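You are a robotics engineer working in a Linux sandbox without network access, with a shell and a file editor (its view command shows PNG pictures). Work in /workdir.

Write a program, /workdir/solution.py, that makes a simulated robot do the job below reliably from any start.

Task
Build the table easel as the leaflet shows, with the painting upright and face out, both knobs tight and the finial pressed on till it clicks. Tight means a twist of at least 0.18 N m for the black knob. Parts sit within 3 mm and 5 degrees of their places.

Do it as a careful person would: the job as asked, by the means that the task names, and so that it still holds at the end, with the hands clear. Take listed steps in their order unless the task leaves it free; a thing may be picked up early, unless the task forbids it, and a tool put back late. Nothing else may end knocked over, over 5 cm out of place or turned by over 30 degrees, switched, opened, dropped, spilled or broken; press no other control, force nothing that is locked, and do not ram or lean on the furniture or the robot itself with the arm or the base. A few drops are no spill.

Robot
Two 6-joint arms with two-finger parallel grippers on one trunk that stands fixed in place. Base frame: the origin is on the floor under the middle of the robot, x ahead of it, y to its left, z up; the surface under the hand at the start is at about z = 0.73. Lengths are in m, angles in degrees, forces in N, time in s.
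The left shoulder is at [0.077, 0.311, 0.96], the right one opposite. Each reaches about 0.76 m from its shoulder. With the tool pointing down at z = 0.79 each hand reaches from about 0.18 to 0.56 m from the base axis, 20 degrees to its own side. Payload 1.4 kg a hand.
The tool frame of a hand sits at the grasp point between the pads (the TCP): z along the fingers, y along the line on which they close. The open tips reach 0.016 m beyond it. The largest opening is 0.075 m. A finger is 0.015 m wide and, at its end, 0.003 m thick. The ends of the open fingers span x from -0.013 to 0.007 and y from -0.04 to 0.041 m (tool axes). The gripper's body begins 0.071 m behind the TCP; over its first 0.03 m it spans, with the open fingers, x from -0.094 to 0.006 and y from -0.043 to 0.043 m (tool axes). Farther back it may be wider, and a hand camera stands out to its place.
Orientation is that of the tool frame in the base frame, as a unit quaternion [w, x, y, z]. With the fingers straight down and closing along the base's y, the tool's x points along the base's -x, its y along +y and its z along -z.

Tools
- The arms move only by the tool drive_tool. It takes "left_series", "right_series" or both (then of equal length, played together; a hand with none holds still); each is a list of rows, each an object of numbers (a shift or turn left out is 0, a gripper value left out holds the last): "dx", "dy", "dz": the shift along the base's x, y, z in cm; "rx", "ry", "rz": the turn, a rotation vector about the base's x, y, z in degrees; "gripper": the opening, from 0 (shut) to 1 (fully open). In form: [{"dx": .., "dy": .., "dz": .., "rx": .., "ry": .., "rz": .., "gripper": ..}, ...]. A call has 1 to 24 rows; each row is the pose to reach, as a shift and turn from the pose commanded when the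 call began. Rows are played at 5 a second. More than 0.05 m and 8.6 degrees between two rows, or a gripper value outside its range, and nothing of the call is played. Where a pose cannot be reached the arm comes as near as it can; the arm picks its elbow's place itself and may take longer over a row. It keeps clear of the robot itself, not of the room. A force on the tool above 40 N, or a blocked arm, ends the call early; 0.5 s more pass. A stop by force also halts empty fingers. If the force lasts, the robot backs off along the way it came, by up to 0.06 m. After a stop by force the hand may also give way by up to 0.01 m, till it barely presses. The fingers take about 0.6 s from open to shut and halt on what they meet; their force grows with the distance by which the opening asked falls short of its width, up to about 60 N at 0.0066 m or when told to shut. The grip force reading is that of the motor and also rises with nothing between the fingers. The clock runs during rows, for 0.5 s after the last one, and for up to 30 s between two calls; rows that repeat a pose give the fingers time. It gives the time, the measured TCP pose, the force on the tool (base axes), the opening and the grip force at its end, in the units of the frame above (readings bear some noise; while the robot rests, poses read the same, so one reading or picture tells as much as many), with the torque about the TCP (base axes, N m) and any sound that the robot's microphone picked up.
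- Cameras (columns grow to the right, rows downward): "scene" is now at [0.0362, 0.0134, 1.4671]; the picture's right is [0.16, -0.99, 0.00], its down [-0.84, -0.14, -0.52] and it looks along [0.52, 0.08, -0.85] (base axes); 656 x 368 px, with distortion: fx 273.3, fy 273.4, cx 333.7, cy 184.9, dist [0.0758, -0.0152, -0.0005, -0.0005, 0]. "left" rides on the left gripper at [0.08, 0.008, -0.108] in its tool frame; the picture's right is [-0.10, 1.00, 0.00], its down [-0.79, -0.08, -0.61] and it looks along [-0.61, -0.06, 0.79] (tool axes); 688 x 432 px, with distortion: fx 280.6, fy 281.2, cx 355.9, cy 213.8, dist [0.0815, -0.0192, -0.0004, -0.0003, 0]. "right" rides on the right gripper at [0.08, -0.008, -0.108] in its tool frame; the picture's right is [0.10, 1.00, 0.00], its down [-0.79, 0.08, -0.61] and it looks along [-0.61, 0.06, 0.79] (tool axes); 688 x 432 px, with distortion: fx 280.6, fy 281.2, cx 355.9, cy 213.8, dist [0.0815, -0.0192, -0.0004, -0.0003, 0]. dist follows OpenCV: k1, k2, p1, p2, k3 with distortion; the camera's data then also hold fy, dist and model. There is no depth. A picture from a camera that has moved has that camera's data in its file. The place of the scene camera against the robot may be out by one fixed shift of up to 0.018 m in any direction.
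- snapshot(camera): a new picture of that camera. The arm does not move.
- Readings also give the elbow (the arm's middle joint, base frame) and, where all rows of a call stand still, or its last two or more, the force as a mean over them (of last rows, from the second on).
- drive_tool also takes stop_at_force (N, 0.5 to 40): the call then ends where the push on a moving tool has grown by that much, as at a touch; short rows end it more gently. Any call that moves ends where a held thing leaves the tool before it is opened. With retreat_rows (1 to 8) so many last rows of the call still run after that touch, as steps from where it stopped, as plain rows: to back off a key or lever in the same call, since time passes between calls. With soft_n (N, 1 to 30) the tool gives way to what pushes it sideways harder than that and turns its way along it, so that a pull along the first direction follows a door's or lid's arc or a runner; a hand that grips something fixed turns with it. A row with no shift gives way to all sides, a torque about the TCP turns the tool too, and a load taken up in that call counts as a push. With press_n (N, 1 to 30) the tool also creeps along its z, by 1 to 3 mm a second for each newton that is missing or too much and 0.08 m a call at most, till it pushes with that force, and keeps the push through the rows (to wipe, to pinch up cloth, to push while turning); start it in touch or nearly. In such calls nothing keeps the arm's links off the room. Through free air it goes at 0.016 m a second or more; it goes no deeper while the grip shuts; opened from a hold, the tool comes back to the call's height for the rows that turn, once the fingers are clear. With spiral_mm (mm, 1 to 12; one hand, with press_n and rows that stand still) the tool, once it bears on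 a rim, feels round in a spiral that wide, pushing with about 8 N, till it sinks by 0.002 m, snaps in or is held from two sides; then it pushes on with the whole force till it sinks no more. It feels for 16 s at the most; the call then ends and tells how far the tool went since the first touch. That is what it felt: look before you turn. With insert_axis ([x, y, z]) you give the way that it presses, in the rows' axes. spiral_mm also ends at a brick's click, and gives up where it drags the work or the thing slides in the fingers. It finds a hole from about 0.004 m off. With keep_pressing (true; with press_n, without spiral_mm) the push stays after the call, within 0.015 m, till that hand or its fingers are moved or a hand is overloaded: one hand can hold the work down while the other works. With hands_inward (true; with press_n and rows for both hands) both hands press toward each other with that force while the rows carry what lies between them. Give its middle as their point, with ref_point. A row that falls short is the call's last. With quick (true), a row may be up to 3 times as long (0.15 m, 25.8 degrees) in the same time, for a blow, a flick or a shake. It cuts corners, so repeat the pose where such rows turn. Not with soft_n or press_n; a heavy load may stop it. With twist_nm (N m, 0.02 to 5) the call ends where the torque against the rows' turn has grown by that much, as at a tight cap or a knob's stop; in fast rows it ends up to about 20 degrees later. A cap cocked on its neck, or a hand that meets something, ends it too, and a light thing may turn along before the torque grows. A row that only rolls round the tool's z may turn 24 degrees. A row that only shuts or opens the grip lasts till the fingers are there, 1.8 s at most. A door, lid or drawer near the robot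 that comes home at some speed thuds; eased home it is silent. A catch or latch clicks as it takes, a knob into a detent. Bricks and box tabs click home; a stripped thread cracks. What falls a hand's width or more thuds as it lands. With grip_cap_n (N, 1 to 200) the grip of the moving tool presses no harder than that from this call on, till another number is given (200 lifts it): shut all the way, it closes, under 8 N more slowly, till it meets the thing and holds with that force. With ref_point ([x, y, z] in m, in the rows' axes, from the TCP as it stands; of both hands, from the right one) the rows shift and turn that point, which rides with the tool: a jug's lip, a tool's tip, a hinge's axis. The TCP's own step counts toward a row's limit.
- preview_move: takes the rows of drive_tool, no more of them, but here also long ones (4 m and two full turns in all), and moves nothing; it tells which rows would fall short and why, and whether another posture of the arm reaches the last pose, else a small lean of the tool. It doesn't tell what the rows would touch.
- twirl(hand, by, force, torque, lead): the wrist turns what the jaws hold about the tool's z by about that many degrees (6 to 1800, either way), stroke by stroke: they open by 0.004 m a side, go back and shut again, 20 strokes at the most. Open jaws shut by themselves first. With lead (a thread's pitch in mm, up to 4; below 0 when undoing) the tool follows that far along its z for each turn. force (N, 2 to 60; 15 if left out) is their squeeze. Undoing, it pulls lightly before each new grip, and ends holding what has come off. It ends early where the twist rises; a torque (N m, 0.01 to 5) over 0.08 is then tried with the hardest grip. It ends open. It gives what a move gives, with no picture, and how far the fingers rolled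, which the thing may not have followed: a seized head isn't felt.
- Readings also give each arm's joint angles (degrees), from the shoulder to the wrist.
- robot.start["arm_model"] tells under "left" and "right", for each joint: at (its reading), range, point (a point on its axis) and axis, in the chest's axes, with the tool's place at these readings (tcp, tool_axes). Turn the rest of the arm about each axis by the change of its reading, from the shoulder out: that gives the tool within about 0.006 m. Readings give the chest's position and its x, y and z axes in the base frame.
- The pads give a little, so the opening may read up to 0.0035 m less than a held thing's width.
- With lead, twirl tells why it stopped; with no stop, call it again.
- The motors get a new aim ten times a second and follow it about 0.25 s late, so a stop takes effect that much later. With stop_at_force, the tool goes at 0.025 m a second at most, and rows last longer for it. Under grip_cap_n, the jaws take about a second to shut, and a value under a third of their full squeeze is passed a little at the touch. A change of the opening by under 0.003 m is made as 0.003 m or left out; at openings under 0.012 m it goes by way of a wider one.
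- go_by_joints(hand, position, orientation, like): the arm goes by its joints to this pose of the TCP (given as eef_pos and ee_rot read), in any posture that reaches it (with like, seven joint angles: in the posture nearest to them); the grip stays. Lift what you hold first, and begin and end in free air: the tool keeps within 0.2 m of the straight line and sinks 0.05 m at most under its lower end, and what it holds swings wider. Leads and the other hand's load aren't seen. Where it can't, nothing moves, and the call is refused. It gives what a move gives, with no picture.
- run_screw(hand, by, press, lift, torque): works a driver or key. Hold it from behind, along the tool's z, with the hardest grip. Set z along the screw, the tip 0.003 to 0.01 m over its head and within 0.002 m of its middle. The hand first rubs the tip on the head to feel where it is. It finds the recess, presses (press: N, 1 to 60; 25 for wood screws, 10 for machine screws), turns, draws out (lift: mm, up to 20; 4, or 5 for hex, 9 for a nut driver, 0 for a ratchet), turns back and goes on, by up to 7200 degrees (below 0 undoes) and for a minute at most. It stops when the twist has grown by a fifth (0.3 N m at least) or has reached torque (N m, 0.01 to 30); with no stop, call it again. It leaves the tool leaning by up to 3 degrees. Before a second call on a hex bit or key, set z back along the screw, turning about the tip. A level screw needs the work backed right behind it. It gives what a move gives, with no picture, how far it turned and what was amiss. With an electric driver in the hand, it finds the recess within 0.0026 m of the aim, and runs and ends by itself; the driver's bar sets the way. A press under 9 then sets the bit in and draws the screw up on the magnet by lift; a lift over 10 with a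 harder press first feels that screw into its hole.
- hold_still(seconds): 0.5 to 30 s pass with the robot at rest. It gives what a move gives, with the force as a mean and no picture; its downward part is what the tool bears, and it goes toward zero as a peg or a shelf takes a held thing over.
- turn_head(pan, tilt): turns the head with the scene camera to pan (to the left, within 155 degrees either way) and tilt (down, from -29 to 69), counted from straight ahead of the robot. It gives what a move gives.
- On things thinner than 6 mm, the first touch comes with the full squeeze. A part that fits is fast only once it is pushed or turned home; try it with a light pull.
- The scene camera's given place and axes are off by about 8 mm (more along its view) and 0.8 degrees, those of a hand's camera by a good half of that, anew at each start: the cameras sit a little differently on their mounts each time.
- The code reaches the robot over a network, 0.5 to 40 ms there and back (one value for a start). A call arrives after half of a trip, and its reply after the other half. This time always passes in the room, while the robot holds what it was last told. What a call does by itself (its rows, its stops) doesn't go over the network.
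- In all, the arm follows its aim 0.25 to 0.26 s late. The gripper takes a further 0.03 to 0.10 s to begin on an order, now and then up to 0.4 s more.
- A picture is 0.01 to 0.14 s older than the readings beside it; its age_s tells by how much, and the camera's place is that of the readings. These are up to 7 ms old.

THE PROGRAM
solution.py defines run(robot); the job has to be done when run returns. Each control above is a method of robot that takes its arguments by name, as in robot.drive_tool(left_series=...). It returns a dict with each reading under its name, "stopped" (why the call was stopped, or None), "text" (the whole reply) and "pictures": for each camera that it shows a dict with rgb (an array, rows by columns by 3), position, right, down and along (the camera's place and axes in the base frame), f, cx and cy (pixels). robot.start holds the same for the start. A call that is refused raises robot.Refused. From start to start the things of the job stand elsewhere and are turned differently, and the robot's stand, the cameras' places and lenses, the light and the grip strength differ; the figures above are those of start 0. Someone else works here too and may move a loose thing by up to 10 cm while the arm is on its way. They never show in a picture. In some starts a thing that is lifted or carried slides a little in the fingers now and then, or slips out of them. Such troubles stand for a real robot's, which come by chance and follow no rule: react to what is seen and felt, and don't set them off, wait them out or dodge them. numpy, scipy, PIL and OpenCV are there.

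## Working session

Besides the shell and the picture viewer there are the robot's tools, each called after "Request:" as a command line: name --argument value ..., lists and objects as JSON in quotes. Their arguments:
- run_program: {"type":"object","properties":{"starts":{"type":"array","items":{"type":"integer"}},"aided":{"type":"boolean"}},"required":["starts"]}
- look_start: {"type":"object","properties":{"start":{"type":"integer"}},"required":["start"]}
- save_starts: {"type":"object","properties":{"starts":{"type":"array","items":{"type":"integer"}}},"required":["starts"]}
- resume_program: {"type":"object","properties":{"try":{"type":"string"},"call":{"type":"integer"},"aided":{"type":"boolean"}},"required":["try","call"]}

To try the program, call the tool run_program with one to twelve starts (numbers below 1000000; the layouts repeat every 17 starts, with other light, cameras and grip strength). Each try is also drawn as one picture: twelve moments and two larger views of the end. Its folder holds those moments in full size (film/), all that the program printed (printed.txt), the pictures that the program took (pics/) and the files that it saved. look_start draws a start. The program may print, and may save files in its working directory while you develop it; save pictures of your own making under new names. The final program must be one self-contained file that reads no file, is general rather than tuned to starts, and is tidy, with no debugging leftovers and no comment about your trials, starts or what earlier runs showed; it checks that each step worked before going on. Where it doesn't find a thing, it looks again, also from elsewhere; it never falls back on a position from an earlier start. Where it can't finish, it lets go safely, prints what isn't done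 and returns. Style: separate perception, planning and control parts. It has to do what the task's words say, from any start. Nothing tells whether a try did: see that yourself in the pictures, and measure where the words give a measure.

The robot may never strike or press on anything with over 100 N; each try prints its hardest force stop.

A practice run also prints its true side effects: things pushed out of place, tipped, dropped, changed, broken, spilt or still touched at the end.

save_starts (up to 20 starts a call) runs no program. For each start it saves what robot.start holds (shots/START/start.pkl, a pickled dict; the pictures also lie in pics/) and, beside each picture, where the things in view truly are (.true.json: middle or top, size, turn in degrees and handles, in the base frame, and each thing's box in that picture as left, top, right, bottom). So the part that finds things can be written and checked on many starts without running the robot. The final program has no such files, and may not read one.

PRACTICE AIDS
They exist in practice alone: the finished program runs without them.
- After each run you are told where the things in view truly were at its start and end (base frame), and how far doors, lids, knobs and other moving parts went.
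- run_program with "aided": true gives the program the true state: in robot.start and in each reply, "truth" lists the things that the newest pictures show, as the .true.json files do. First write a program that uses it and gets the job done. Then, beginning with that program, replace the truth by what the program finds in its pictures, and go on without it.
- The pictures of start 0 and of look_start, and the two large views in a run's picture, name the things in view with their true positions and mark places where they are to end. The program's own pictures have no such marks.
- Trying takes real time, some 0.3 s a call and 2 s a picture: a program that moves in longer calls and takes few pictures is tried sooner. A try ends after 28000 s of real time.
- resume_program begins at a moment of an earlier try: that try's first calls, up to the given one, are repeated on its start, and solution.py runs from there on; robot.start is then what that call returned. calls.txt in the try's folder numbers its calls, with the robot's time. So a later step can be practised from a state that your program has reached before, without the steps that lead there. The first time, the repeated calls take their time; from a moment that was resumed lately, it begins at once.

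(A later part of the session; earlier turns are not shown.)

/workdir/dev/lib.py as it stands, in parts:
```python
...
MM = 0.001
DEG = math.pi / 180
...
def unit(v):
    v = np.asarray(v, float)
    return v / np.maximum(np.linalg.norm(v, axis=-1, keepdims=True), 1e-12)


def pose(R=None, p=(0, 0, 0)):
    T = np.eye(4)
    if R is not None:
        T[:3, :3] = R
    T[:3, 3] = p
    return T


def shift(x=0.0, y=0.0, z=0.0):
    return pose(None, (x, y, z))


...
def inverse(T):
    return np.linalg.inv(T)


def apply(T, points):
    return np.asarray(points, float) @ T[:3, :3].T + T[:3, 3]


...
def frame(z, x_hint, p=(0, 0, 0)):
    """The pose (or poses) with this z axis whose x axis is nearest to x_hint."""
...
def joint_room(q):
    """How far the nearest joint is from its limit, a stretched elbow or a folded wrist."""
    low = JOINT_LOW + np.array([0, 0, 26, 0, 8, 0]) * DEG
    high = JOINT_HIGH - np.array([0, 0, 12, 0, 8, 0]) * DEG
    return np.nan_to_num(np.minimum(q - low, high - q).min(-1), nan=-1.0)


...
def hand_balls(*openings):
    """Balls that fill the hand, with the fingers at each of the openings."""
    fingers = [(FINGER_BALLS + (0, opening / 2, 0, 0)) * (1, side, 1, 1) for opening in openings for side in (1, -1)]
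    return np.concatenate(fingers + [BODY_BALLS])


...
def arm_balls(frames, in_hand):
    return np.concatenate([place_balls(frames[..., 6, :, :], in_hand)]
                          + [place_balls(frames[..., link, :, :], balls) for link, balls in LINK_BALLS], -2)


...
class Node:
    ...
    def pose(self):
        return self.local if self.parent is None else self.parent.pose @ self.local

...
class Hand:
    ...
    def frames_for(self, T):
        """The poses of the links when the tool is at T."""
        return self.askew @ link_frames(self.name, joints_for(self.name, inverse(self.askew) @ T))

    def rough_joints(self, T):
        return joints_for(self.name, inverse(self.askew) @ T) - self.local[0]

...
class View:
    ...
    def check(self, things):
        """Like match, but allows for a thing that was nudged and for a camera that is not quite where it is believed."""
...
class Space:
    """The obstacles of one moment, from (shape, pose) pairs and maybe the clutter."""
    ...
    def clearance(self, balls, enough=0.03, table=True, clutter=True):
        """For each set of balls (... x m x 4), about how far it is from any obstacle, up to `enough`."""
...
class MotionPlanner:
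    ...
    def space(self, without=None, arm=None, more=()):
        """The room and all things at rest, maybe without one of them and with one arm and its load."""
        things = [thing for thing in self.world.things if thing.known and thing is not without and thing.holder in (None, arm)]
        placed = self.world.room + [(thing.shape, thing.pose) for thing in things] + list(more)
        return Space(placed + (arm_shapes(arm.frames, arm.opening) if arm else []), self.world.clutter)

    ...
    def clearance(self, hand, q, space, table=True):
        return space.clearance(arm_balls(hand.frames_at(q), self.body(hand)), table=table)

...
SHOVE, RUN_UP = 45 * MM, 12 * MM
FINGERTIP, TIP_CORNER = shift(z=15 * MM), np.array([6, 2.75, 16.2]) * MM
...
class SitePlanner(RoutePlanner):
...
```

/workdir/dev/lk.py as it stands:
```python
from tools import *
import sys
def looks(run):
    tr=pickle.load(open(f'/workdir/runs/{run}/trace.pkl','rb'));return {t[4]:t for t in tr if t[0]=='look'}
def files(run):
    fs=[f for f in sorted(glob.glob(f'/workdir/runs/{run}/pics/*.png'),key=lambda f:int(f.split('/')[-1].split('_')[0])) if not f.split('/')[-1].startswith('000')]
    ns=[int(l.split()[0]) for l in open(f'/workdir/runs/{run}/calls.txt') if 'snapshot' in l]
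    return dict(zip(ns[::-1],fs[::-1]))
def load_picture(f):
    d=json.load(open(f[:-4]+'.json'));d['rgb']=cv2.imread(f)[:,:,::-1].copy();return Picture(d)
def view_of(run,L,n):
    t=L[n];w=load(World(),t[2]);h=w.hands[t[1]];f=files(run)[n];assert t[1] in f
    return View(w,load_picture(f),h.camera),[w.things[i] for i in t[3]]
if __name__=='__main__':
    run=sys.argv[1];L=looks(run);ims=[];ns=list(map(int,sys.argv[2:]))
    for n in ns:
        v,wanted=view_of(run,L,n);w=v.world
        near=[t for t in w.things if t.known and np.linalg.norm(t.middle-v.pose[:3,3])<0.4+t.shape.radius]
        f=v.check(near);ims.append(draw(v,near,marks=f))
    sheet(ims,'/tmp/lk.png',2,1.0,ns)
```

```bash
cd /workdir/dev; cat src/j_routes.py src/j_site.py
```

```text
# ======================================================================
# Planning, part 3: which hand takes a part how, and whether it has to change hands
# ======================================================================

BACK_OFF = 40 * MM
STAND_OFF = 22 * MM
TAKING_SLACK = 12 * MM
LEAVING_SLACK = 7 * MM
DEAD_END, TIGHT_FIT = 18.0, 10.0
SHOVE, RUN_UP = 45 * MM, 12 * MM
FINGERTIP, TIP_CORNER = shift(z=15 * MM), np.array([6, 2.75, 16.2]) * MM


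@dataclass(eq=False)
class Berth:
    """Where a part is taken or put: its pose (or several), the shift that brings it clear, extra costs, and the force it takes."""
    pose: np.ndarray
    clear: np.ndarray
    slack: float
    weigh: object = None
    force: float = 0.0
    grasps: dict = None

    @property
    def stations(self):
        """The tool's way: (motion in the room, motion in its own axes, slack of the fingers). The first three are its ends."""
        count = math.ceil(np.linalg.norm(self.clear) / 0.03)
        return ([(np.eye(4), shift(z=-back), self.slack) for back in (0, BACK_OFF)]
                + [(shift(*self.clear * k / count), np.eye(4), 0.0) for k in range(count, -1, -1)])


@dataclass(eq=False)
class Route:
    """The grasp to begin with, and the part's next pose: its goal, a meeting with the other hand, or the table.

    For a shove, there is no grasp, and the poses are those between which the tool goes.
    """
    cost: float
    hand: Hand
    grasp: Grasps
    then: str
    pose: np.ndarray
    next_grasp: Grasps = None


def resting(T, kind, slack=TAKING_SLACK):
    """The berth of a part that lies somewhere. No finger goes under it."""
    return Berth(T, Z * (0.045 if kind.name == "painting" else 0.03), slack,
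                 lambda tools, cost: np.where(np.abs(tools[..., 2, 1]) < 0.5, cost, np.inf))


def shoved(thing, point, way):
    """The poses through which a part goes, roughly, when a point of it is pushed along the table."""
    poses = [thing.pose]
    for k in range(4):
        here = point + k * way / 4
        arm = (here - apply(poses[-1], thing.shape.middle)) * (1, 1, 0)
        angle = np.cross(arm, way / 4)[2] / (arm @ arm + thing.shape.radius ** 2 / 4)
        poses.append(shift(*here + way / 4) @ turn_z(angle) @ shift(*-here) @ poses[-1])
    return np.array(poses)


def stroke_lengths(cost):
    """For each spin of a round part, how many further ones, clockwise, are workable too."""
    workable, length = np.isfinite(cost), np.zeros(cost.shape, int)
    for k in range(1, 14):
        workable = workable & np.isfinite(np.roll(cost, k, axis=-2))
        length += workable
    return length


def goal_of(step, easel):
    """The berth at which a step's part is let go."""
    out = easel[:3, :3] @ step.out

    def weigh(tools, cost):
        slant = 1 - np.abs(tools[..., :3, :3] @ unit(TOOL_OFFSET) @ out)
        if step.kind.name == "knob":
            length = stroke_lengths(cost)
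            return np.where(length >= 4, cost + 10 / np.maximum(length, 1) + slant, np.inf)
        return cost + 3 * slant if step.kind.name in ("peg", "finial") else cost

    return Berth(easel @ step.lifted(0), out * (step.travel + STAND_OFF), LEAVING_SLACK, weigh, 25.0 * (step.kind.name == "finial"))


def room_cost(room):
    return 0.9 * np.exp(-room / (12 * DEG))


def gap_cost(gap):
    return 1.2 * np.exp(-gap / (2.5 * MM))


def cheapest(routes):
    return min((route for route in routes if route), key=lambda route: route.cost, default=None)


class RoutePlanner(MotionPlanner):
    def __init__(self, world):
        super().__init__(world)
        self.failures = []

    def dislike(self, hand, tools):
        """An extra cost for poses of the tool near those at which the hand has failed."""
        cost = np.zeros(len(tools))
        for failed in (tool for who, tool in self.failures if who is hand):
            apart = (tools - failed)[:, :3] / (0.5, 0.5, 0.5, 15 * MM)
            cost += 4 * np.exp(-np.sum(apart ** 2, (1, 2)))
        return np.minimum(cost, 7.5)

    def rate(self, hand, kind, grasps, berth, space, tight=np.inf):
        """The cost of working at the berth, for each of its poses, each look-alike pose and each grasp. With no margin, add `tight`."""
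        tools = berth.pose[..., None, None, :, :] @ kind.alike()[:, None] @ grasps.tool
        flat, width = tools.reshape(-1, 4, 4), np.broadcast_to(grasps.width, tools.shape[:-2]).ravel()
        stations = berth.stations
        room, gap = np.full((2, len(flat)), np.inf)
        live = np.arange(len(flat))
        for before, after, _ in stations[:3]:
            postures = hand.rough_joints(before @ flat[live] @ after)
            room[live] = np.minimum(room[live], joint_room(postures))
            if berth.force:
                aims = postures + torques_for(hand.name, postures, berth.pose[:3, 3], -berth.force * unit(berth.clear)) / STIFFNESS
                room[live] = np.minimum(room[live], joint_room(aims) + 3 * DEG)
            live = live[room[live] > (0.5 if tight < np.inf else 4) * DEG]
        for every, (before, after, slack) in itertools.product((7, 1), stations):
            for across in np.unique(width[live]):
                some = live[width[live] == across]
                frames = hand.frames_for(before @ flat[some] @ after)
                balls = hand_balls(min(across + slack, FULL_OPENING))[::-every]
                gap[some] = np.minimum(gap[some], space.clearance(arm_balls(frames, balls), 0.012))
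            live = live[gap[live] > (-1.5 if tight < np.inf else 1.0) * MM]
        cost = np.full(len(flat), np.inf)
        cost[live] = room_cost(room[live]) + gap_cost(gap[live]) + self.dislike(hand, flat[live])
        cost = np.where((room > 4 * DEG) & (gap > MM), cost, cost + tight).reshape(tools.shape[:-2])
        return berth.weigh(tools, cost) if berth.weigh else cost

    def takers(self, thing, space):
        """For each hand, the grasps by which it can take the part where it lies, or the one it has."""
        if thing.holder:
            grasp = Grasps(inverse(thing.local)[None], np.array([thing.width]), np.zeros(1))
            return {hand: grasp.pick(slice(int(hand is thing.holder))) for hand in self.world.hands.values()}
        grasps, alike, found = grasps_of(thing.kind), thing.kind.alike(), {}
        for hand in self.world.hands.values():
            cost = self.rate(hand, thing.kind, grasps, resting(thing.pose, thing.kind), space)
            if np.isfinite(cost).sum() < 40:
                cost = np.minimum(cost, 1.5 + self.rate(hand, thing.kind, grasps, resting(thing.pose, thing.kind, LEAVING_SLACK), space))
            found[hand] = Grasps(alike[cost.argmin(0)] @ grasps.tool, grasps.width, None).costing(grasps.cost + cost.min(0))
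        return found

    def opening_round(self, hand, thing, tool, width):
        """How wide to open the fingers for a grasp: less where there is little room."""
        balls = arm_balls(hand.frames_for(thing.pose @ tool), hand_balls(width + TAKING_SLACK))
        return width + (LEAVING_SLACK if self.space(without=thing).clearance(balls) < 0.3 * MM else TAKING_SLACK)

    def finishers(self, kind, goal, space):
        """For each hand, the grasps by which it can put the part at the goal."""
        if goal.grasps is None:
            grasps = grasps_of(kind)
            goal.grasps = {hand: grasps.costing(grasps.cost + self.rate(hand, kind, grasps, goal, space, TIGHT_FIT).min(0))
                           for hand in self.world.hands.values()}
        return goal.grasps

    def direct(self, hand, kind, grasps, goal, space, tight):
        if not len(grasps):
            return None
        cost = self.rate(hand, kind, grasps, goal, space, tight) + grasps.cost
        like, best = np.unravel_index(cost.argmin(), cost.shape)
        if np.isfinite(cost.min()):
            return Route(cost.min(), hand, grasps.pick([best]), "goal", goal.pose @ kind.alike()[like])

    @functools.cache
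    def meeting_postures(self, hand):
        """Postures that put a hand where the other one can come, too."""
        postures = self.random.uniform(JOINT_LOW, JOINT_HIGH, (400000, 6))
        postures = postures[(joint_room(postures) > 14 * DEG) & (np.abs(postures[:, 0] - 25 * DEG) < 65 * DEG)]
        x, y, z = tool_at(hand.name, postures)[:, :3, 3].T
        return postures[(np.abs(x - 0.4) < 0.16) & (np.abs(y) < 0.25) & (np.abs(z - 1.0) < 0.17)][:2500]

    def by_other_hand(self, giver, kind, gives, takes, space):
        """The best way to pass the part from one hand to the other."""
        taker, drawn_back = self.world.other(giver), shift(z=-BACK_OFF)
        if not len(gives) or not len(takes):
            return None
        postures = self.meeting_postures(giver)
        postures = postures[space.clearance(arm_balls(giver.frames_at(postures), hand_balls(0.05)[::-3]), 0.05) > 2.5 * LEEWAY]
        tools = giver.frames_at(postures)[:, 6]
        own_room = np.minimum(joint_room(postures), joint_room(giver.rough_joints(tools @ drawn_back)))
        gives, takes = gives.variety(24), takes.variety(60).moved(kind.alike(30 * DEG))
        options = []
        for a, (give, width, cost) in enumerate(zip(gives.tool, gives.width, gives.cost)):
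            hand = Space(hand_shapes(give, width + LEAVING_SLACK))
            gap = np.array([hand.clearance(place_balls(takes.tool, hand_balls(across + TAKING_SLACK)), 0.02, table=False)
                            for across in (takes.width.min(), takes.width.max())]).min(0)
            fitting = takes.costing(np.where(gap > 4 * MM, takes.cost + np.exp(-gap / (8 * MM)), np.inf)).variety(10)
            for b, take in enumerate(fitting.tool):
                second = tools @ inverse(give) @ take
                room = np.minimum(own_room, joint_room(taker.rough_joints(second)))
                live = np.flatnonzero(room > 7 * DEG)
                room = np.minimum(room[live], joint_room(taker.rough_joints(second[live] @ drawn_back)))
                live, room = live[room > 7 * DEG], room[room > 7 * DEG]
                total = cost + fitting.cost[b] + room_cost(room) + 2 * (tools[live, 2, 3] - 0.85) + self.dislike(taker, second[live])
                options += [(total[k], a, fitting.pick([b]), live[k]) for k in np.argsort(total)[:4]]
        for cost, a, take, k in sorted(options, key=lambda option: option[0])[:120]:
            part = tools[k] @ inverse(gives.tool[a])
            frames = taker.frames_for(part @ take.tool @ np.array([np.eye(4), drawn_back]))
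            first = Space(arm_shapes(giver.frames_at(postures[k]), gives.width[a])[2:])
            balls = arm_balls(frames, hand_balls(FULL_OPENING))
            if (min(space.clearance(balls, 0.05).min(), space.clearance(place_balls(part, kind.balls), 0.05)) > 2 * LEEWAY
                    and first.clearance(arm_balls(frames, BODY_BALLS)).min() > 12 * MM):
                return Route(cost + 2.0, giver, gives.pick([a]), "other hand", part, take)

    def passers(self, hand, kind, finishes, space):
        """The grasps from which a hand can pass the part on to some grasps of the other one."""
        grasps = grasps_of(kind).variety(70)
        routes = [self.by_other_hand(hand, kind, grasps.pick([k]), finishes, space) for k in range(len(grasps))]
        return grasps.costing(np.array([route.cost if route else np.inf for route in routes]))

    def free_spots(self, kind, space, count):
        """Poses in which the part could lie on the bare table."""
        spots = np.array([shift(x, y, TABLE_Z) @ turn_z(yaw) @ kind.rests[int(rest * kind.steady)] for x, y, yaw, rest in
                          self.random.uniform((0.22, -0.45, 0, 0), (0.52, 0.45, 2 * math.pi, 1), (12 * count, 4))])
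        return spots[space.clearance(place_balls(spots, kind.balls), table=False) > 0.02][:count]

    def by_table(self, kind, takers, finishers, space):
        """The best way to put the part down so that it can be taken anew, if possible by one of the finishers."""
        spots = self.free_spots(kind, space, 30 if kind.is_round else 150)
        if not len(spots):
            return None
        berth, onward, routes = resting(spots, kind), np.full(len(spots), DEAD_END), []
        for hand, grasps in finishers.items():
            if len(grasps):
                grasps = grasps.variety(20)
                onward = np.minimum(onward, (self.rate(hand, kind, grasps, berth, space) + grasps.cost).min((1, 2)))
        for hand, grasps in takers.items():
            if len(grasps):
                grasps = grasps.variety(20)
                cost = self.rate(hand, kind, grasps, berth, space) + grasps.cost + onward[:, None, None]
                spot, like, best = np.unravel_index(cost.argmin(), cost.shape)
                if np.isfinite(cost.min()):
                    routes.append(Route(cost.min() + 1.5, hand, grasps.pick([best]), "table", spots[spot] @ kind.alike()[like]))
        return cheapest(routes)

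    def pushes(self, hand, thing, space, by_hook, count=24000):
        """Pairs of the tool's poses between which the shut fingertips can push at a side of the part, or drag it by a hole."""
        outward = unit((thing.middle - hand.shoulder.pose[:3, 3]) * (1, 1, 0))
        aside = self.random.normal(size=(2, count, 3)) * (1, 1, 0)
        if by_hook:
            points, ways = self.random.choice(apply(thing.pose, np.multiply(thing.kind.hooks, MM)), count), unit(0.5 * aside[0] - outward)
        else:
            points, normals = apply(thing.pose, thing.shape.skin), thing.shape.skin_normal @ thing.pose[:3, :3].T
            highest = min(points[:, 2].max() - 4 * MM, points[:, 2].min() + 18 * MM)
            spot = self.random.choice(np.flatnonzero((np.abs(normals[:, 2]) < 0.5) & (points[:, 2] < highest)), count)
            ways = -unit(normals[spot] * (1, 1, 0))
            points = points[spot] - RUN_UP * ways
        slant = self.random.uniform(0, 1.6, (count, 1)) * outward + 0.35 * aside[1]
        tools = np.repeat((frame(slant - Z, self.random.normal(size=(count, 3)), points) @ inverse(FINGERTIP))[:, None], 6, 1)
        tools[..., :3, 3] += np.linspace(0, SHOVE + 8 * MM, 6)[:, None] * ways[:, None]
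        tools = np.concatenate([shift(z=0.03) @ tools[:, [0, -1]], tools], 1)
        tools = tools[joint_room(hand.rough_joints(tools)).min(1) > 4 * DEG][:400]
        balls = arm_balls(hand.frames_for(tools), hand_balls(0.0))
        own_gap = Space([(thing.shape, shift(z=-13 * MM * by_hook) @ thing.pose)]).clearance(balls[:, [0, 2]], 0.01)
        return tools[np.minimum(space.clearance(balls, 0.01).min(1), own_gap.min(1)) > 2.5 * MM][:, [2, -1]]

    def by_shove(self, thing, space):
        """The best way to push or drag a part that no hand can take toward a place where one can."""
        routes, grasps = [], grasps_of(thing.kind).variety(300)
        for hand, by_hook in itertools.product(self.world.hands.values(), {False, bool(thing.kind.hooks)}):
            pushes, shoulder = self.pushes(hand, thing, space, by_hook), hand.shoulder.pose[:3, 3]
            tips, costs = (pushes @ FINGERTIP)[..., :3, 3], self.dislike(hand, pushes[:, 0]) + 2 * pushes[:, 0, 2, 2]
            for k in distinct(tips.reshape(-1, 6), -costs, 10 * MM, 25):
                way = unit(tips[k, 1] - tips[k, 0])
                poses = shoved(thing, tips[k, 0] + RUN_UP * way, SHOVE * way)
                gaps = space.clearance(place_balls(shift(z=4 * MM) @ poses, thing.kind.balls), table=False)
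                choices = np.isfinite(self.rate(hand, thing.kind, grasps, resting(poses[-1], thing.kind), space)).sum()
                nearer = np.linalg.norm(thing.middle - shoulder) - np.linalg.norm(apply(poses[-1], thing.shape.middle) - shoulder)
                if gaps.min() > min(gaps[0], 0) - 1.5 * MM and (choices > 2 or nearer > 10 * MM):
                    routes.append(Route(DEAD_END + costs[k] - 10 * nearer - math.log(1 + choices), hand, None, "shove", pushes[k]))
        return cheapest(routes)

    def indirect(self, kind, takers, onward, space):
        """The best way from some grasps to some others, both given for each hand."""
        return cheapest([self.by_table(kind, takers, onward, space)] + [
            self.by_other_hand(hand, kind, grasps, onward[self.world.other(hand)], space) for hand, grasps in takers.items() if kind.passable])

    def route(self, thing, goal):
        """The best way to get the part from where it is to the goal, or None."""
        kind, space = thing.kind, self.space(without=thing)
        takers = self.takers(thing, space)
        if not any(map(len, takers.values())):
            return self.by_shove(thing, space)
        best = cheapest(self.direct(hand, kind, grasps, goal, space, 0 if thing.holder else TIGHT_FIT) for hand, grasps in takers.items())
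        if best is None or best.cost > (8.5 if thing.holder else 4.5):
            finishers = self.finishers(kind, goal, space)
            best = cheapest([best, self.indirect(kind, takers, finishers, space)])
            if kind.passable and (best is None or best.cost > TIGHT_FIT + 2):
                passers = {hand: self.passers(hand, kind, finishers[self.world.other(hand)], space) for hand in takers}
                best = cheapest([best, self.indirect(kind, takers, passers, space)])
        return best

    def best_finisher(self, thing):
        """The hand that can best work on a part that sits in the easel, the tool's pose in the part's axes, and the width."""
        goal, space = goal_of(thing.place, self.world.one("base").pose @ EASEL), self.space(without=thing)
        goal.clear = thing.pose[:3, 3] - goal.pose[:3, 3]
        best = cheapest(self.direct(hand, thing.kind, grasps_of(thing.kind), goal, space, np.inf) for hand in self.world.hands.values())
        if best is None:
            raise OutOfReach(thing)
        return best.hand, inverse(goal.pose) @ best.pose @ best.grasp.tool[0], best.grasp.width[0]

    def best_nudge(self, thing, way, count=6000):
        """The hand whose shut fingertips can best push a part by a shift in its own axes, and the tool's pose there at the touch."""
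        toward, end = unit(way), min(np.multiply(thing.kind.ends, MM), key=way.dot)
        tools = frame(toward + unit(self.random.normal(size=(count, 3))), self.random.normal(size=(count, 3)))
        ahead = toward @ tools[:, :3, :3]
        inner = (TIP_CORNER - 1.5 * MM) * np.tanh(ahead / (0.15, 0.15, 0.001))
        leading = inner + ahead * np.sum(np.abs(ahead) * TIP_CORNER - ahead * inner, 1, keepdims=True)
        tools[:, :3, 3] = end - transform_each(tools, leading)
        own_gap = Space([(thing.shape, shift(*3 * MM * toward))]).clearance(place_balls(tools, hand_balls(0.0)), table=False)
        tools, space, routes = tools[own_gap > 2 * MM], self.space(without=thing), []
        stations = np.stack([thing.pose @ shift(*offset) @ tools for offset in (-RUN_UP * toward, way / 2, way + 2 * MM * toward)], 1)
        stations = np.concatenate([stations[:, :1] @ shift(z=-BACK_OFF * t) for t in (1, 0.5)] + [stations], 1)
        for hand in self.world.hands.values():
            room = joint_room(hand.rough_joints(stations)).min(1)
            live = np.flatnonzero(room > 4 * DEG)[:600]
            gap = space.clearance(arm_balls(hand.frames_for(stations[live]), hand_balls(0.0)), 0.015).min(1)
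            cost = room_cost(room[live]) + gap_cost(gap / 2) - 0.5 * tools[live, :3, 2] @ toward + self.dislike(hand, thing.pose @ tools[live])
            routes += [Route(cost[k], hand, None, "nudge", tools[live[k]]) for k in np.flatnonzero(gap > 1.5 * MM)]
        if not routes:
            raise OutOfReach(thing)
        return cheapest(routes).hand, cheapest(routes).pose

    def easiest(self, things, goal):
        """That one of some like parts which is the easiest to get to the goal, and its route."""
        routes = {thing: self.route(thing, goal) for thing in things}
        best = cheapest(routes.values())
        if best is None:
            raise Missing(things[0], "seems to be out of reach")
        return next(thing for thing in things if routes[thing] is best), best
# ======================================================================
# Planning, part 4: where to stand the base, so that the short arms reach every step
# ======================================================================

CHANGE_OF_HANDS, CHANGE_OF_GRIP = 3.0, 6.0


class SitePlanner(RoutePlanner):
    def free_sites(self):
        base = self.world.one("base")
        sites = np.array([shift(x, y, TABLE_Z) @ turn_z(yaw) for x in np.arange(0.26, 0.45, 0.02)
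                          for y in np.arange(-0.24, 0.25, 0.03) for yaw in np.arange(0, 360, 12) * DEG])
        rim = np.c_[base.shape.skin[:360:3], np.zeros(120)]
        sites = sites[self.space(without=base).clearance(place_balls(sites, rim), table=False) > 0.02]
        return sites[np.linalg.norm(sites[:, :2, 3], axis=1) < 0.47]

    def fetching_costs(self, kind):
        """For each hand and each grasp, what it would cost to get such a part held that way."""
        grasps, costs = grasps_of(kind), []
        for thing in self.world.all(kind.name):
            direct = np.array([self.rate(hand, kind, grasps, resting(thing.pose, kind), self.space(without=thing)).min(0)
                               for hand in self.world.hands.values()])
            passed = np.where(np.isfinite(direct[::-1].min(1, keepdims=True)) & kind.passable, CHANGE_OF_HANDS, CHANGE_OF_GRIP)
            costs.append(np.minimum(direct, passed))
        return dict(zip(self.world.hands.values(), grasps.cost + np.mean(costs, 0)))

    def reach_costs(self, step, sites, fetching):
        """About what a step would cost at each site, judged by the easel's own parts and the arms' reach."""
        easel, kind, all_grasps = shift(z=TABLE_Z) @ EASEL, step.kind, grasps_of(step.kind)
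        berth = goal_of(step, easel)
        built = Space([(earlier.kind.shape, easel @ earlier.place) for earlier in STEPS[:STEPS.index(step)]])
        tools = berth.pose @ kind.alike()[:, None] @ all_grasps.tool
        gap = np.full(tools.shape[:2], np.inf)
        for (before, after, slack), across in itertools.product(berth.stations, np.unique(all_grasps.width)):
            some = (all_grasps.width == across) & (gap > MM)
            balls = place_balls(before @ tools[some] @ after, hand_balls(across + slack)[::-4])
            gap[some] = np.minimum(gap[some], built.clearance(balls, 0.012))
        tightness = np.where(gap > MM, gap_cost(np.maximum(gap, 0)), np.inf)
        best = np.full(len(sites), np.inf)
        for hand, cost in fetching.items():
            traits = all_grasps.traits
            chosen = np.unique(np.concatenate([
                distinct(traits, -(own + tightness.min(0)), 1.0, 12 if kind.is_round else 50) for own in (cost, all_grasps.cost)]))
            chosen = chosen[np.isfinite(tightness.min(0)[chosen])]
            on_table = (sites @ shift(z=-TABLE_Z))[:, None, None]
            room = np.min([joint_room(hand.rough_joints(on_table @ (before @ tools[:, chosen] @ after)))
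                           for before, after, _ in berth.stations[:3]], 0)
            costs = np.where(room > 6 * DEG, room_cost(room) + tightness[:, chosen], np.inf)
            costs += 25 * np.exp(-np.maximum(room, 0) / (5 * DEG)) * (kind.name != "knob")
            best = np.minimum(best, (berth.weigh(tools[:, chosen], costs) + cost[chosen]).min((1, 2)))
        return best

    def rehearse(self, site):
        """What the routes of all steps would cost with the base at a site."""
        before, waiting, total = self.world.values(), list(self.world.things), 0.0
        try:
            for step in STEPS:
                goal = goal_of(step, site @ EASEL) if step.hosts else resting(site, step.kind)
                thing, route = self.easiest([thing for thing in waiting if thing.kind is step.kind], goal)
                thing.local = site @ EASEL @ step.place
                waiting.remove(thing)
                total += route.cost
                note("   ", step.name, "%.1f" % route.cost, route.hand.name, route.then)  # DEV
        except Setback as setback:
            note("   ", setback)  # DEV
            total += 100 * len(waiting)
        self.world.restore(before)
        return total

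    def site(self):
        """The best pose for the base."""
        sites = self.free_sites()
        costs = np.zeros(len(sites))
        for name in ("ledge", "knob", "peg", "painting", "finial", "upright", "mast", "holder", "rail", "collar"):
            fetching = self.fetching_costs(KINDS[name])
            for step in (step for step in STEPS if step.kind.name == name):
                costs += np.minimum(np.concatenate([self.reach_costs(step, sites, fetching)]), 30)
                hopeful = np.argsort(costs)[:max(150, len(costs) // 2)]
                sites, costs = sites[hopeful], costs[hopeful]
        traits = np.c_[sites[:, :2, 3] / 0.04, sites[:, :2, 0] / 0.3]
        best = (math.inf, None)
        for count, k in enumerate(distinct(traits, -costs, 1.0, 12)):
            note("  site", sites[k, :2, 3], round(heading(sites[k]) / DEG), "%.1f" % costs[k])  # DEV
            best = min(best, (costs[k] + self.rehearse(sites[k]) / 2, sites[k]), key=lambda pair: pair[0])
            if best[0] < 1.5 * costs[k] + 3 or (best[0] < costs[k] + 50 and count >= 3):
                break
        return best[1]
```

```bash
cd /workdir/dev; cat src/i_motion.py src/h_space.py; cat rt1.py
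```

```text
# ======================================================================
# Planning, part 2: paths, and places from which to look
# ======================================================================

PARKED = np.array([-23, 0, 92, 78, 90, -20]) * DEG
RAISED = np.array([0, -20, 85, 55, 90, 0]) * DEG
JOINT_REACH = np.array([0.45, 0.5, 0.4, 0.28, 0.22, 0.13])
LEEWAY = 18 * MM
CLOSE_RANGE, FAR_RANGE = (0.13, 0.27), (0.22, 0.42)


class Setback(Exception):
    """Something did not go as planned; the message tells what."""


class Stopped(Setback):
    """The robot has ended a call early."""


class OutOfReach(Setback):
    def __init__(self, thing):
        super().__init__(f"no hand can reach the {thing.place.name}")


class Missing(Setback):
    def __init__(self, thing, what="is not where it was"):
        super().__init__(f"the {thing.kind.name} {what}")
        self.thing = thing


class Slipped(Missing):
    def __init__(self, thing):
        super().__init__(thing, "slipped out of the fingers")


def join_trees(ends, targets, advance):
    """Grows a tree of ways from each end toward the targets, till they meet; gives the whole way."""
    trees = [[[end]] for end in ends]

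    def grow(tree, target):
        way = tree[np.linalg.norm(([way[-1] for way in tree] - target) * JOINT_REACH, axis=1).argmin()]
        tree.append(way + [advance(way[-1], target)])
        return tree[-1]

    for k, target in enumerate([ends[1], *targets]):
        first = grow(trees[k % 2], target)
        second = grow(trees[1 - k % 2], first[-1])
        if second[-1] is first[-1]:
            return (first + second[-2::-1])[::1 - 2 * (k % 2)]
    return None


def straightened(way, is_free):
    """Leaves out corners of a way, and draws the others in."""
    way = list(way)
    for share in (0.5, 0.25, 0.25, 0.0):
        k = 1
        while k < len(way) - 1:
            if is_free(way[k - 1], way[k + 1]):
                del way[k]
                continue
            for pull in ((way[k - 1] + way[k + 1]) / 2, way[k - 1], way[k + 1]) if share else ():
                corner = way[k] + share * (pull - way[k])
                if is_free(way[k - 1], corner) and is_free(corner, way[k + 1]):
                    way[k] = corner
            k += 1
    return np.array(way)


class MotionPlanner:
    def __init__(self, world):
        self.world = world
        self.random = np.random.default_rng(0)

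    def space(self, without=None, arm=None, more=()):
        """The room and all things at rest, maybe without one of them and with one arm and its load."""
        things = [thing for thing in self.world.things if thing.known and thing is not without and thing.holder in (None, arm)]
        placed = self.world.room + [(thing.shape, thing.pose) for thing in things] + list(more)
        return Space(placed + (arm_shapes(arm.frames, arm.opening) if arm else []), self.world.clutter)

    def body(self, hand):
        """The balls of a hand and of what it holds."""
        held = self.world.held_by(hand)
        return np.concatenate([hand_balls(hand.opening)] + ([place_balls(held.local, held.kind.balls)] if held else []))

    def clearance(self, hand, q, space, table=True):
        return space.clearance(arm_balls(hand.frames_at(q), self.body(hand)), table=table)

    def detours(self, hand, start, goal, count):
        """Postures to go by: the two ends lifted and drawn back, and others between and around them."""
        normal = self.random.normal
        tools = tool_at(hand.name, np.array([start, goal]))[self.random.integers(2, size=count)]
        back = np.abs(normal(size=(count, 1))) * 0.06 * tools[:, :3, 2]
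        aside = np.c_[normal(size=(count, 2)) * 0.04, np.abs(normal(size=count)) * 0.2]
        tools[:, :3, 3] += aside * self.random.random((count, 1)) - back
        between = start + self.random.random((count, 1)) * (goal - start)
        between += self.random.random((count, 1)) * (RAISED - between) * (0, 1, 1, 0.5, 0.5, 0) + normal(size=(count, 6)) * 18 * DEG
        postures = np.r_[joints_for(hand.name, tools), between]
        return self.random.permutation(postures[joint_room(postures) > 3 * DEG])

    def path(self, hand, goal):
        """Postures between which the arm can go straight to the goal, clear of everything, or None."""
        if not np.all(np.isfinite(goal)):
            raise Setback(f"the {hand.name} arm cannot reach that far")
        space = self.space(arm=self.world.other(hand))
        ends = np.array([hand.q, goal])
        at_ends = self.clearance(hand, ends, space)

        def advance(a, b, leeway):
            """The farthest posture on the straight way from a to b that the arm gets to."""
            postures = np.linspace(a, b, 2 + int(np.abs(a - b) @ JOINT_REACH / 0.012))
            away = np.linalg.norm((postures[:, None] - ends) * JOINT_REACH, axis=2)
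            needed = np.minimum((at_ends - 1.5 * MM + 5 * leeway * away).min(1), leeway)
            for k in range(0, len(postures), 14):
                blocked = self.clearance(hand, postures[k:k + 14], space) <= needed[k:k + 14]
                if blocked.any():
                    return postures[max(k + blocked.argmax() - 3, 0)]
            return b

        for count, leeway in ((40, 1.5 * LEEWAY), (150, LEEWAY), (200, 0.7 * LEEWAY), (300, 0.45 * LEEWAY)):
            way = join_trees(ends, self.detours(hand, *ends, count), functools.partial(advance, leeway=leeway))
            if way is not None:
                return straightened(way, lambda a, b: advance(a, b, leeway) is b)[1:]
        return None

    def way_out(self, hand, length):
        """The pose to which an open hand best draws back from what it has let go."""
        tool, space = hand.pose, self.space(arm=self.world.other(hand))
        x, _, z = tool[:3, :3].T
        ways = unit([-z, -z + 0.5 * x, -z - 0.5 * x, -z + 0.6 * Z, -z + 2 * Z, Z])
        for share in (1, 0.7, 0.45):
            tools = np.array([[shift(*way * share * length * t) @ tool for t in (0.2, 0.4, 0.7, 1)] for way in ways])
            good = np.flatnonzero(joint_room(hand.rough_joints(tools)).min(1) > min(2 * DEG, joint_room(hand.q) - 0.7 * DEG))
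            if len(good):
                gaps = space.clearance(arm_balls(hand.frames_for(tools[good]), self.body(hand)), 0.01)
                return tools[good[np.argmax(gaps.min(1) + 0.2 * gaps.mean(1) + 1.5 * MM * (good == 0))], -1]
        return tool

    def in_the_way(self, hand, tools):
        """Whether the other arm is too near to where this one would be with its tool at some poses."""
        other, frames = self.world.other(hand), hand.frames_for(np.array(tools))
        balls = arm_balls(frames[np.isfinite(frames).all((1, 2, 3))], self.body(hand))
        return Space(arm_shapes(other.frames, other.opening)).clearance(balls, table=False).min(initial=1) < LEEWAY

    def outlooks(self, hand, focus, space, distances, count):
        """Free postures, unlike each other, in which the hand's camera has the focus in plain sight."""
        tries = 6000
        toward = unit(self.random.normal(size=(tries, 3)))
        toward[:, 2] = np.abs(toward[:, 2])
        distance = self.random.uniform(*distances, (tries, 1))
        aside = np.c_[self.random.uniform(-0.5, 0.5, tries), self.random.uniform(-0.5, -0.1, tries), np.ones(tries)]
        cameras = frame(-toward, self.random.normal(size=(tries, 3)), focus + toward * distance) @ inverse(frame(aside, X))
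        postures = hand.rough_joints(cameras @ inverse(hand.camera.local))
        good = np.flatnonzero(joint_room(postures) > 5 * DEG)[:900]
        sight = focus + toward[good, None] * np.linspace(0.045, distance[good, 0], 10, axis=1)[..., None]
        good = good[space.clearance(np.concatenate([sight, np.zeros(sight.shape[:2] + (1,))], 2), clutter=False) > 3 * MM]
        good = good[self.clearance(hand, postures[good], space) > 1.4 * LEEWAY] if len(good) else good
        effort = distance[good, 0] + 0.05 * np.linalg.norm((postures[good] - hand.q) * JOINT_REACH, axis=1)
        return postures[good[distinct(toward[good], -effort, 0.3, count)]]

    def judge_view(self, hand, posture, judge):
        """What a judge makes of the view that a hand's camera would have in a posture, and a factor for the way there."""
        now, hand.q = hand.q, posture
        view = View(self.world, hand.lens, hand.camera)
        view.aim(spread(0.7, 0.15))
        verdict, hand.q = judge(view), now
        return verdict, 1 + 0.3 * np.linalg.norm((posture - now) * JOINT_REACH)

    def best_outlook(self, hand, nodes, focus, doubt, space):
        """The posture whose picture of the nodes would leave the least doubt(covariance), and that doubt."""
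        return min(((posture, math.prod(self.judge_view(hand, posture, lambda view: doubt(view.promise(nodes)))))
                    for posture in [hand.q, *self.outlooks(hand, focus, space, CLOSE_RANGE, 14)]), key=lambda pair: pair[1])

    def best_close_look(self, thing):
        """The hand and the new posture whose picture would best tell which way round a part lies, or None."""
        longest = np.diag(np.ptp(thing.shape.skin, axis=0))[np.ptp(thing.shape.skin, axis=0).argmax()]
        foci, best = apply(thing.pose, thing.shape.heart + np.outer((-0.45, 0, 0.45), longest)), (2.0, None)
        for hand, focus in itertools.product(self.world.hands.values(), foci):
            for posture in self.outlooks(hand, focus, self.space(arm=self.world.other(hand)), CLOSE_RANGE, 8):
                amount, effort = self.judge_view(hand, posture, lambda view: view.telling(thing))
                best = max(best, (amount / effort * (effort > 1.03), (hand, posture)), key=lambda pair: pair[0])
        return best[1]

    def sight(self, lens, camera, unseen, points):
        """How well (0 to 1) a camera at that pose sees each point, and from which direction."""
        local = apply(inverse(camera), points)
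        way, distance = unit(camera[:3, 3] - points), np.linalg.norm(local, axis=1)
        pixels = lens.project(local)
        seen = (local[:, 2] > 0.05) & lens.inside(pixels, 20) & ~unseen.take(lens.index_of(pixels))
        for thing in self.world.things:
            if thing.known and apply(thing.pose, thing.shape.corners)[:, 2].max() > TABLE_Z + 0.045:
                back = inverse(thing.pose)
                seen &= ~thing.shape.hides(apply(back, camera[:3, 3]), apply(back, points))
        return seen * np.clip(way[:, 2] / 0.8, 0, 1) * np.minimum(0.3 / distance, 1) ** 2, way

    def best_overview(self, hand, points, shots):
        """The posture whose picture adds the most to what the shots show of some points, and how much that is."""
        earlier = [self.sight(shot.picture, shot.pose, shot.unseen, points) for shot in shots]
        fingers = grown(hand.lens.silhouette(hand_shapes(inverse(hand.camera.local), hand.opening)[:3]), 12)

        def gain(posture):
            quality, way = self.sight(hand.lens, hand.frames_at(posture)[6] @ hand.camera.local, fingers, points)
            for seen, before in earlier:
                quality = quality * (1 - seen * (0.5 + 0.5 * np.exp(-np.sum((way - before) ** 2, 1) / 0.4 ** 2)))
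            return quality.sum() / (1 + 0.15 * np.linalg.norm((posture - hand.q) * JOINT_REACH))

        need = np.prod([1 - 0.6 * seen for seen, _ in earlier], 0) * np.exp(-np.linalg.norm(points - hand.shoulder.pose[:3, 3], axis=1) / 0.15)
        space = self.space(arm=self.world.other(hand))
        postures = [posture for focus in self.random.choice(points, 4, p=need / need.sum())
                    for posture in self.outlooks(hand, focus, space, FAR_RANGE, 30)]
        return max(((posture, gain(posture)) for posture in postures), key=lambda pair: pair[1], default=(None, 0.0))
# ======================================================================
# Planning, part 1: obstacles and grasps
# ======================================================================

class Space:
    """The obstacles of one moment, from (shape, pose) pairs and maybe the clutter."""

    def __init__(self, placed, clutter=None):
        self.solids, self.clutter = [], clutter
        for shape, T in placed:
            for solid in shape.solids:
                corners, normals = apply(T, solid.corners), solid.planes[:, :3] @ T[:3, :3].T
                self.solids.append((corners.min(0), corners.max(0), normals.T.astype(np.float32),
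                                    (solid.planes[:, 3] - normals @ T[:3, 3]).astype(np.float32)))

    def clearance(self, balls, enough=0.03, table=True, clutter=True):
        """For each set of balls (... x m x 4), about how far it is from any obstacle, up to `enough`."""
        flat = balls.reshape(-1, 4).astype(np.float32)
        x, y, z, r = np.ascontiguousarray(flat.T)
        gap = np.minimum(z - r - TABLE_Z, enough) if table else np.full(len(r), enough)
        if clutter and self.clutter:
            gap = np.minimum(gap, self.clutter.gaps(x, y, z) - r)
        reach = r + enough
        lows, highs = (x - reach, y - reach, z - reach), (x + reach, y + reach, z + reach)
        least, most = np.array([a.min(initial=9) for a in lows]), np.array([a.max(initial=-9) for a in highs])
        for low, high, normals, offsets in self.solids:
            if np.any(least > high) or np.any(most < low):
                continue
            near = np.flatnonzero((lows[2] < high[2]) & (lows[1] < high[1]) & (highs[1] > low[1]))
            near = near[(lows[0][near] < high[0]) & (highs[0][near] > low[0]) & (highs[2][near] > low[2])]
            gap[near] = np.minimum(gap[near], (flat[near, :3] @ normals + offsets).max(1, initial=-9) - r[near])
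        return gap.reshape(balls.shape[:-1]).min(-1)


@dataclass(eq=False)
class Grasps:
    """Parallel arrays: the tool's pose in the part's axes, the width gripped, and a cost."""
    tool: np.ndarray
    width: np.ndarray
    cost: np.ndarray

    def __len__(self):
        return len(self.cost)

    def pick(self, which):
        return Grasps(self.tool[which], self.width[which], self.cost[which])

    def costing(self, cost):
        """Those with a finite cost, cheapest first."""
        return Grasps(self.tool, self.width, cost).pick(np.argsort(cost)[:np.isfinite(cost).sum()])

    @property
    def traits(self):
        return np.c_[self.tool[:, :3, 3] / 0.03, self.tool[:, :3, 2] / 0.35, self.tool[:, :3, 1] / 0.5]

    def variety(self, count):
        """Some of the cheapest ones, no two of them much alike."""
        return self.pick(np.array(distinct(self.traits, -self.cost, 1.0, count), int))

    def moved(self, motions):
        """Each of them after each of the motions."""
        tools = (motions[None] @ self.tool[:, None]).reshape(-1, 4, 4)
        return Grasps(tools, np.repeat(self.width, len(motions)), np.repeat(self.cost, len(motions)))


# Where on the pad a grip's middle may lie (x and z in mm), and at what cost.
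PAD_SPOTS = ((-5, 2, 0.0), (-3, 7, 0.25), (-1, 10.5, 0.7), (0, 13, 1.1), (3, 12.8, 1.3))


@functools.cache
def grasps_of(kind):
    """All the ways in which a hand can hold that kind of part."""
    tools, widths, costs = [], [], []
    own = Space([(kind.shape, np.eye(4))])
    for middle, axis, width, cost in kind.grips:
        start = frame(axis, X if abs(axis[2]) > 0.9 else Z, np.multiply(middle, MM))
        for flip, (x, z, pad_cost) in itertools.product((1,) if kind.is_round and axis[2] == 0 else (1, -1), PAD_SPOTS):
            around = np.array([start @ turn_z(a) @ turn_x(flip * 90 * DEG) @ turn_y(90 * DEG) @ at_mm(-x, 0, -z)
                               for a in np.arange(0, 360, 7.5) * DEG])
            balls = place_balls(around, hand_balls((width + 8) * MM))
            fits = own.clearance(balls, table=False) > 2 * MM
            tools += list(around[fits])
            widths += [width * MM] * fits.sum()
            costs += [cost + pad_cost] * fits.sum()
    return Grasps(np.array(tools), np.array(widths), np.array(costs))


from lk import *
run,n=sys.argv[1],int(sys.argv[2]);L=looks(run);v,(t,*_)=view_of(run,L,n);w=v.world;v.check([t])
P=SitePlanner(w);st=next(s for s in STEPS if s.kind is t.kind and not w.at(s));goal=goal_of(st,w.one('base').pose@EASEL);sp=P.space(without=t)
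print(t.middle,t.pose[:3,:3].round(2),apply(t.pose,t.shape.corners)[:,2].min())
print('takers',{h.name:len(g) for h,g in P.takers(t,sp).items()},'finishers',{h.name:len(g) for h,g in P.finishers(t.kind,goal,sp).items()})
for h in w.hands.values(): print(h.name,[len(P.pushes(h,t,sp,k)) for k in (False,True)])
r=P.route(t,goal);print(r and (r.cost,r.then,r.hand.name))
```

```bash
cd /workdir/dev; cat > rt2.py <<'E'
from lk import *
run,n=sys.argv[1],int(sys.argv[2]);L=looks(run);v,(thing,*_)=view_of(run,L,n);w=v.world;v.check([thing])
P=SitePlanner(w);space=P.space(without=thing);self=P
print(thing.middle,thing.pose[:3,:3].round(2),apply(thing.pose,np.multiply(thing.kind.hooks, MM)).round(3))
hand=w.hands['left'];count=24000
print(hand.shoulder.pose[:3,3])
for by_hook in (False,True):
        outward = unit((thing.middle - hand.shoulder.pose[:3, 3]) * (1, 1, 0))
        aside = self.random.normal(size=(2, count, 3)) * (1, 1, 0)
        if by_hook:
            points, ways = self.random.choice(apply(thing.pose, np.multiply(thing.kind.hooks, MM)), count), unit(0.5 * aside[0] - outward)
        else:
            points, normals = apply(thing.pose, thing.shape.skin), thing.shape.skin_normal @ thing.pose[:3, :3].T
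            highest = min(points[:, 2].max() - 4 * MM, points[:, 2].min() + 18 * MM)
            spot = self.random.choice(np.flatnonzero((np.abs(normals[:, 2]) < 0.5) & (points[:, 2] < highest)), count)
            ways = -unit(normals[spot] * (1, 1, 0))
            points = points[spot] - RUN_UP * ways
        slant = self.random.uniform(0, 1.6, (count, 1)) * outward + 0.35 * aside[1]
        tools = np.repeat((frame(slant - Z, self.random.normal(size=(count, 3)), points) @ inverse(FINGERTIP))[:, None], 6, 1)
        tools[..., :3, 3] += np.linspace(0, SHOVE + 8 * MM, 6)[:, None] * ways[:, None]
        tools = np.concatenate([shift(z=0.03) @ tools[:, [0, -1]], tools], 1)
        ok=joint_room(hand.rough_joints(tools)).min(1) > 4 * DEG;print('reach',ok.sum())
        tools = tools[ok][:400]
        if not len(tools): continue
        balls = arm_balls(hand.frames_for(tools), hand_balls(0.0))
        own_gap = Space([(thing.shape, shift(z=-13 * MM * by_hook) @ thing.pose)]).clearance(balls[:, [0, 2]], 0.01)
        g=space.clearance(balls,0.01).min(1);g2=space.clearance(balls,0.01,clutter=False).min(1)
        print('own',np.sort(own_gap.min(1))[::-1][:400:40]*1e3,'space',np.sort(g)[::-1][::40]*1e3,'noclutter',np.sort(g2)[::-1][::40]*1e3,'tilt',np.degrees(np.arccos(-tools[:,0,2,2])).min())
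E
python rt2.py 032_start37 376; python lk.py 032_start37 376
```

```text
[0.61 0.73 0.74] [[ 0.99  0.17  0.01]
 [ 0.17 -0.97  0.16]
 [ 0.03 -0.15 -0.99]] [[0.54 0.71 0.74]
 [0.61 0.72 0.74]
 [0.67 0.73 0.74]]
[0.06 0.3  0.96]
reach 4858
own [  8.69   5.68   3.95   2.72   1.11  -0.6   -2.01  -4.05  -7.3  -15.86] space [  2.31 -11.02 -15.   -16.   -18.69 -22.   -30.   -36.   -44.   -44.  ] noclutter [ 10.     8.2    6.43   4.09   2.69   0.19  -2.03  -5.53 -12.19 -18.81] tilt 23.231337063742593
reach 5250
own [  3.81   3.13   2.81   2.46   2.13   1.81   1.46   1.19   0.62 -10.41] space [  3.77 -15.   -15.   -15.   -16.   -16.55 -22.   -30.   -36.   -44.  ] noclutter [  9.28   6.4    5.11   4.49   3.86   3.22   2.7   -1.11  -8.96 -17.  ] tilt 23.917101520663902
```

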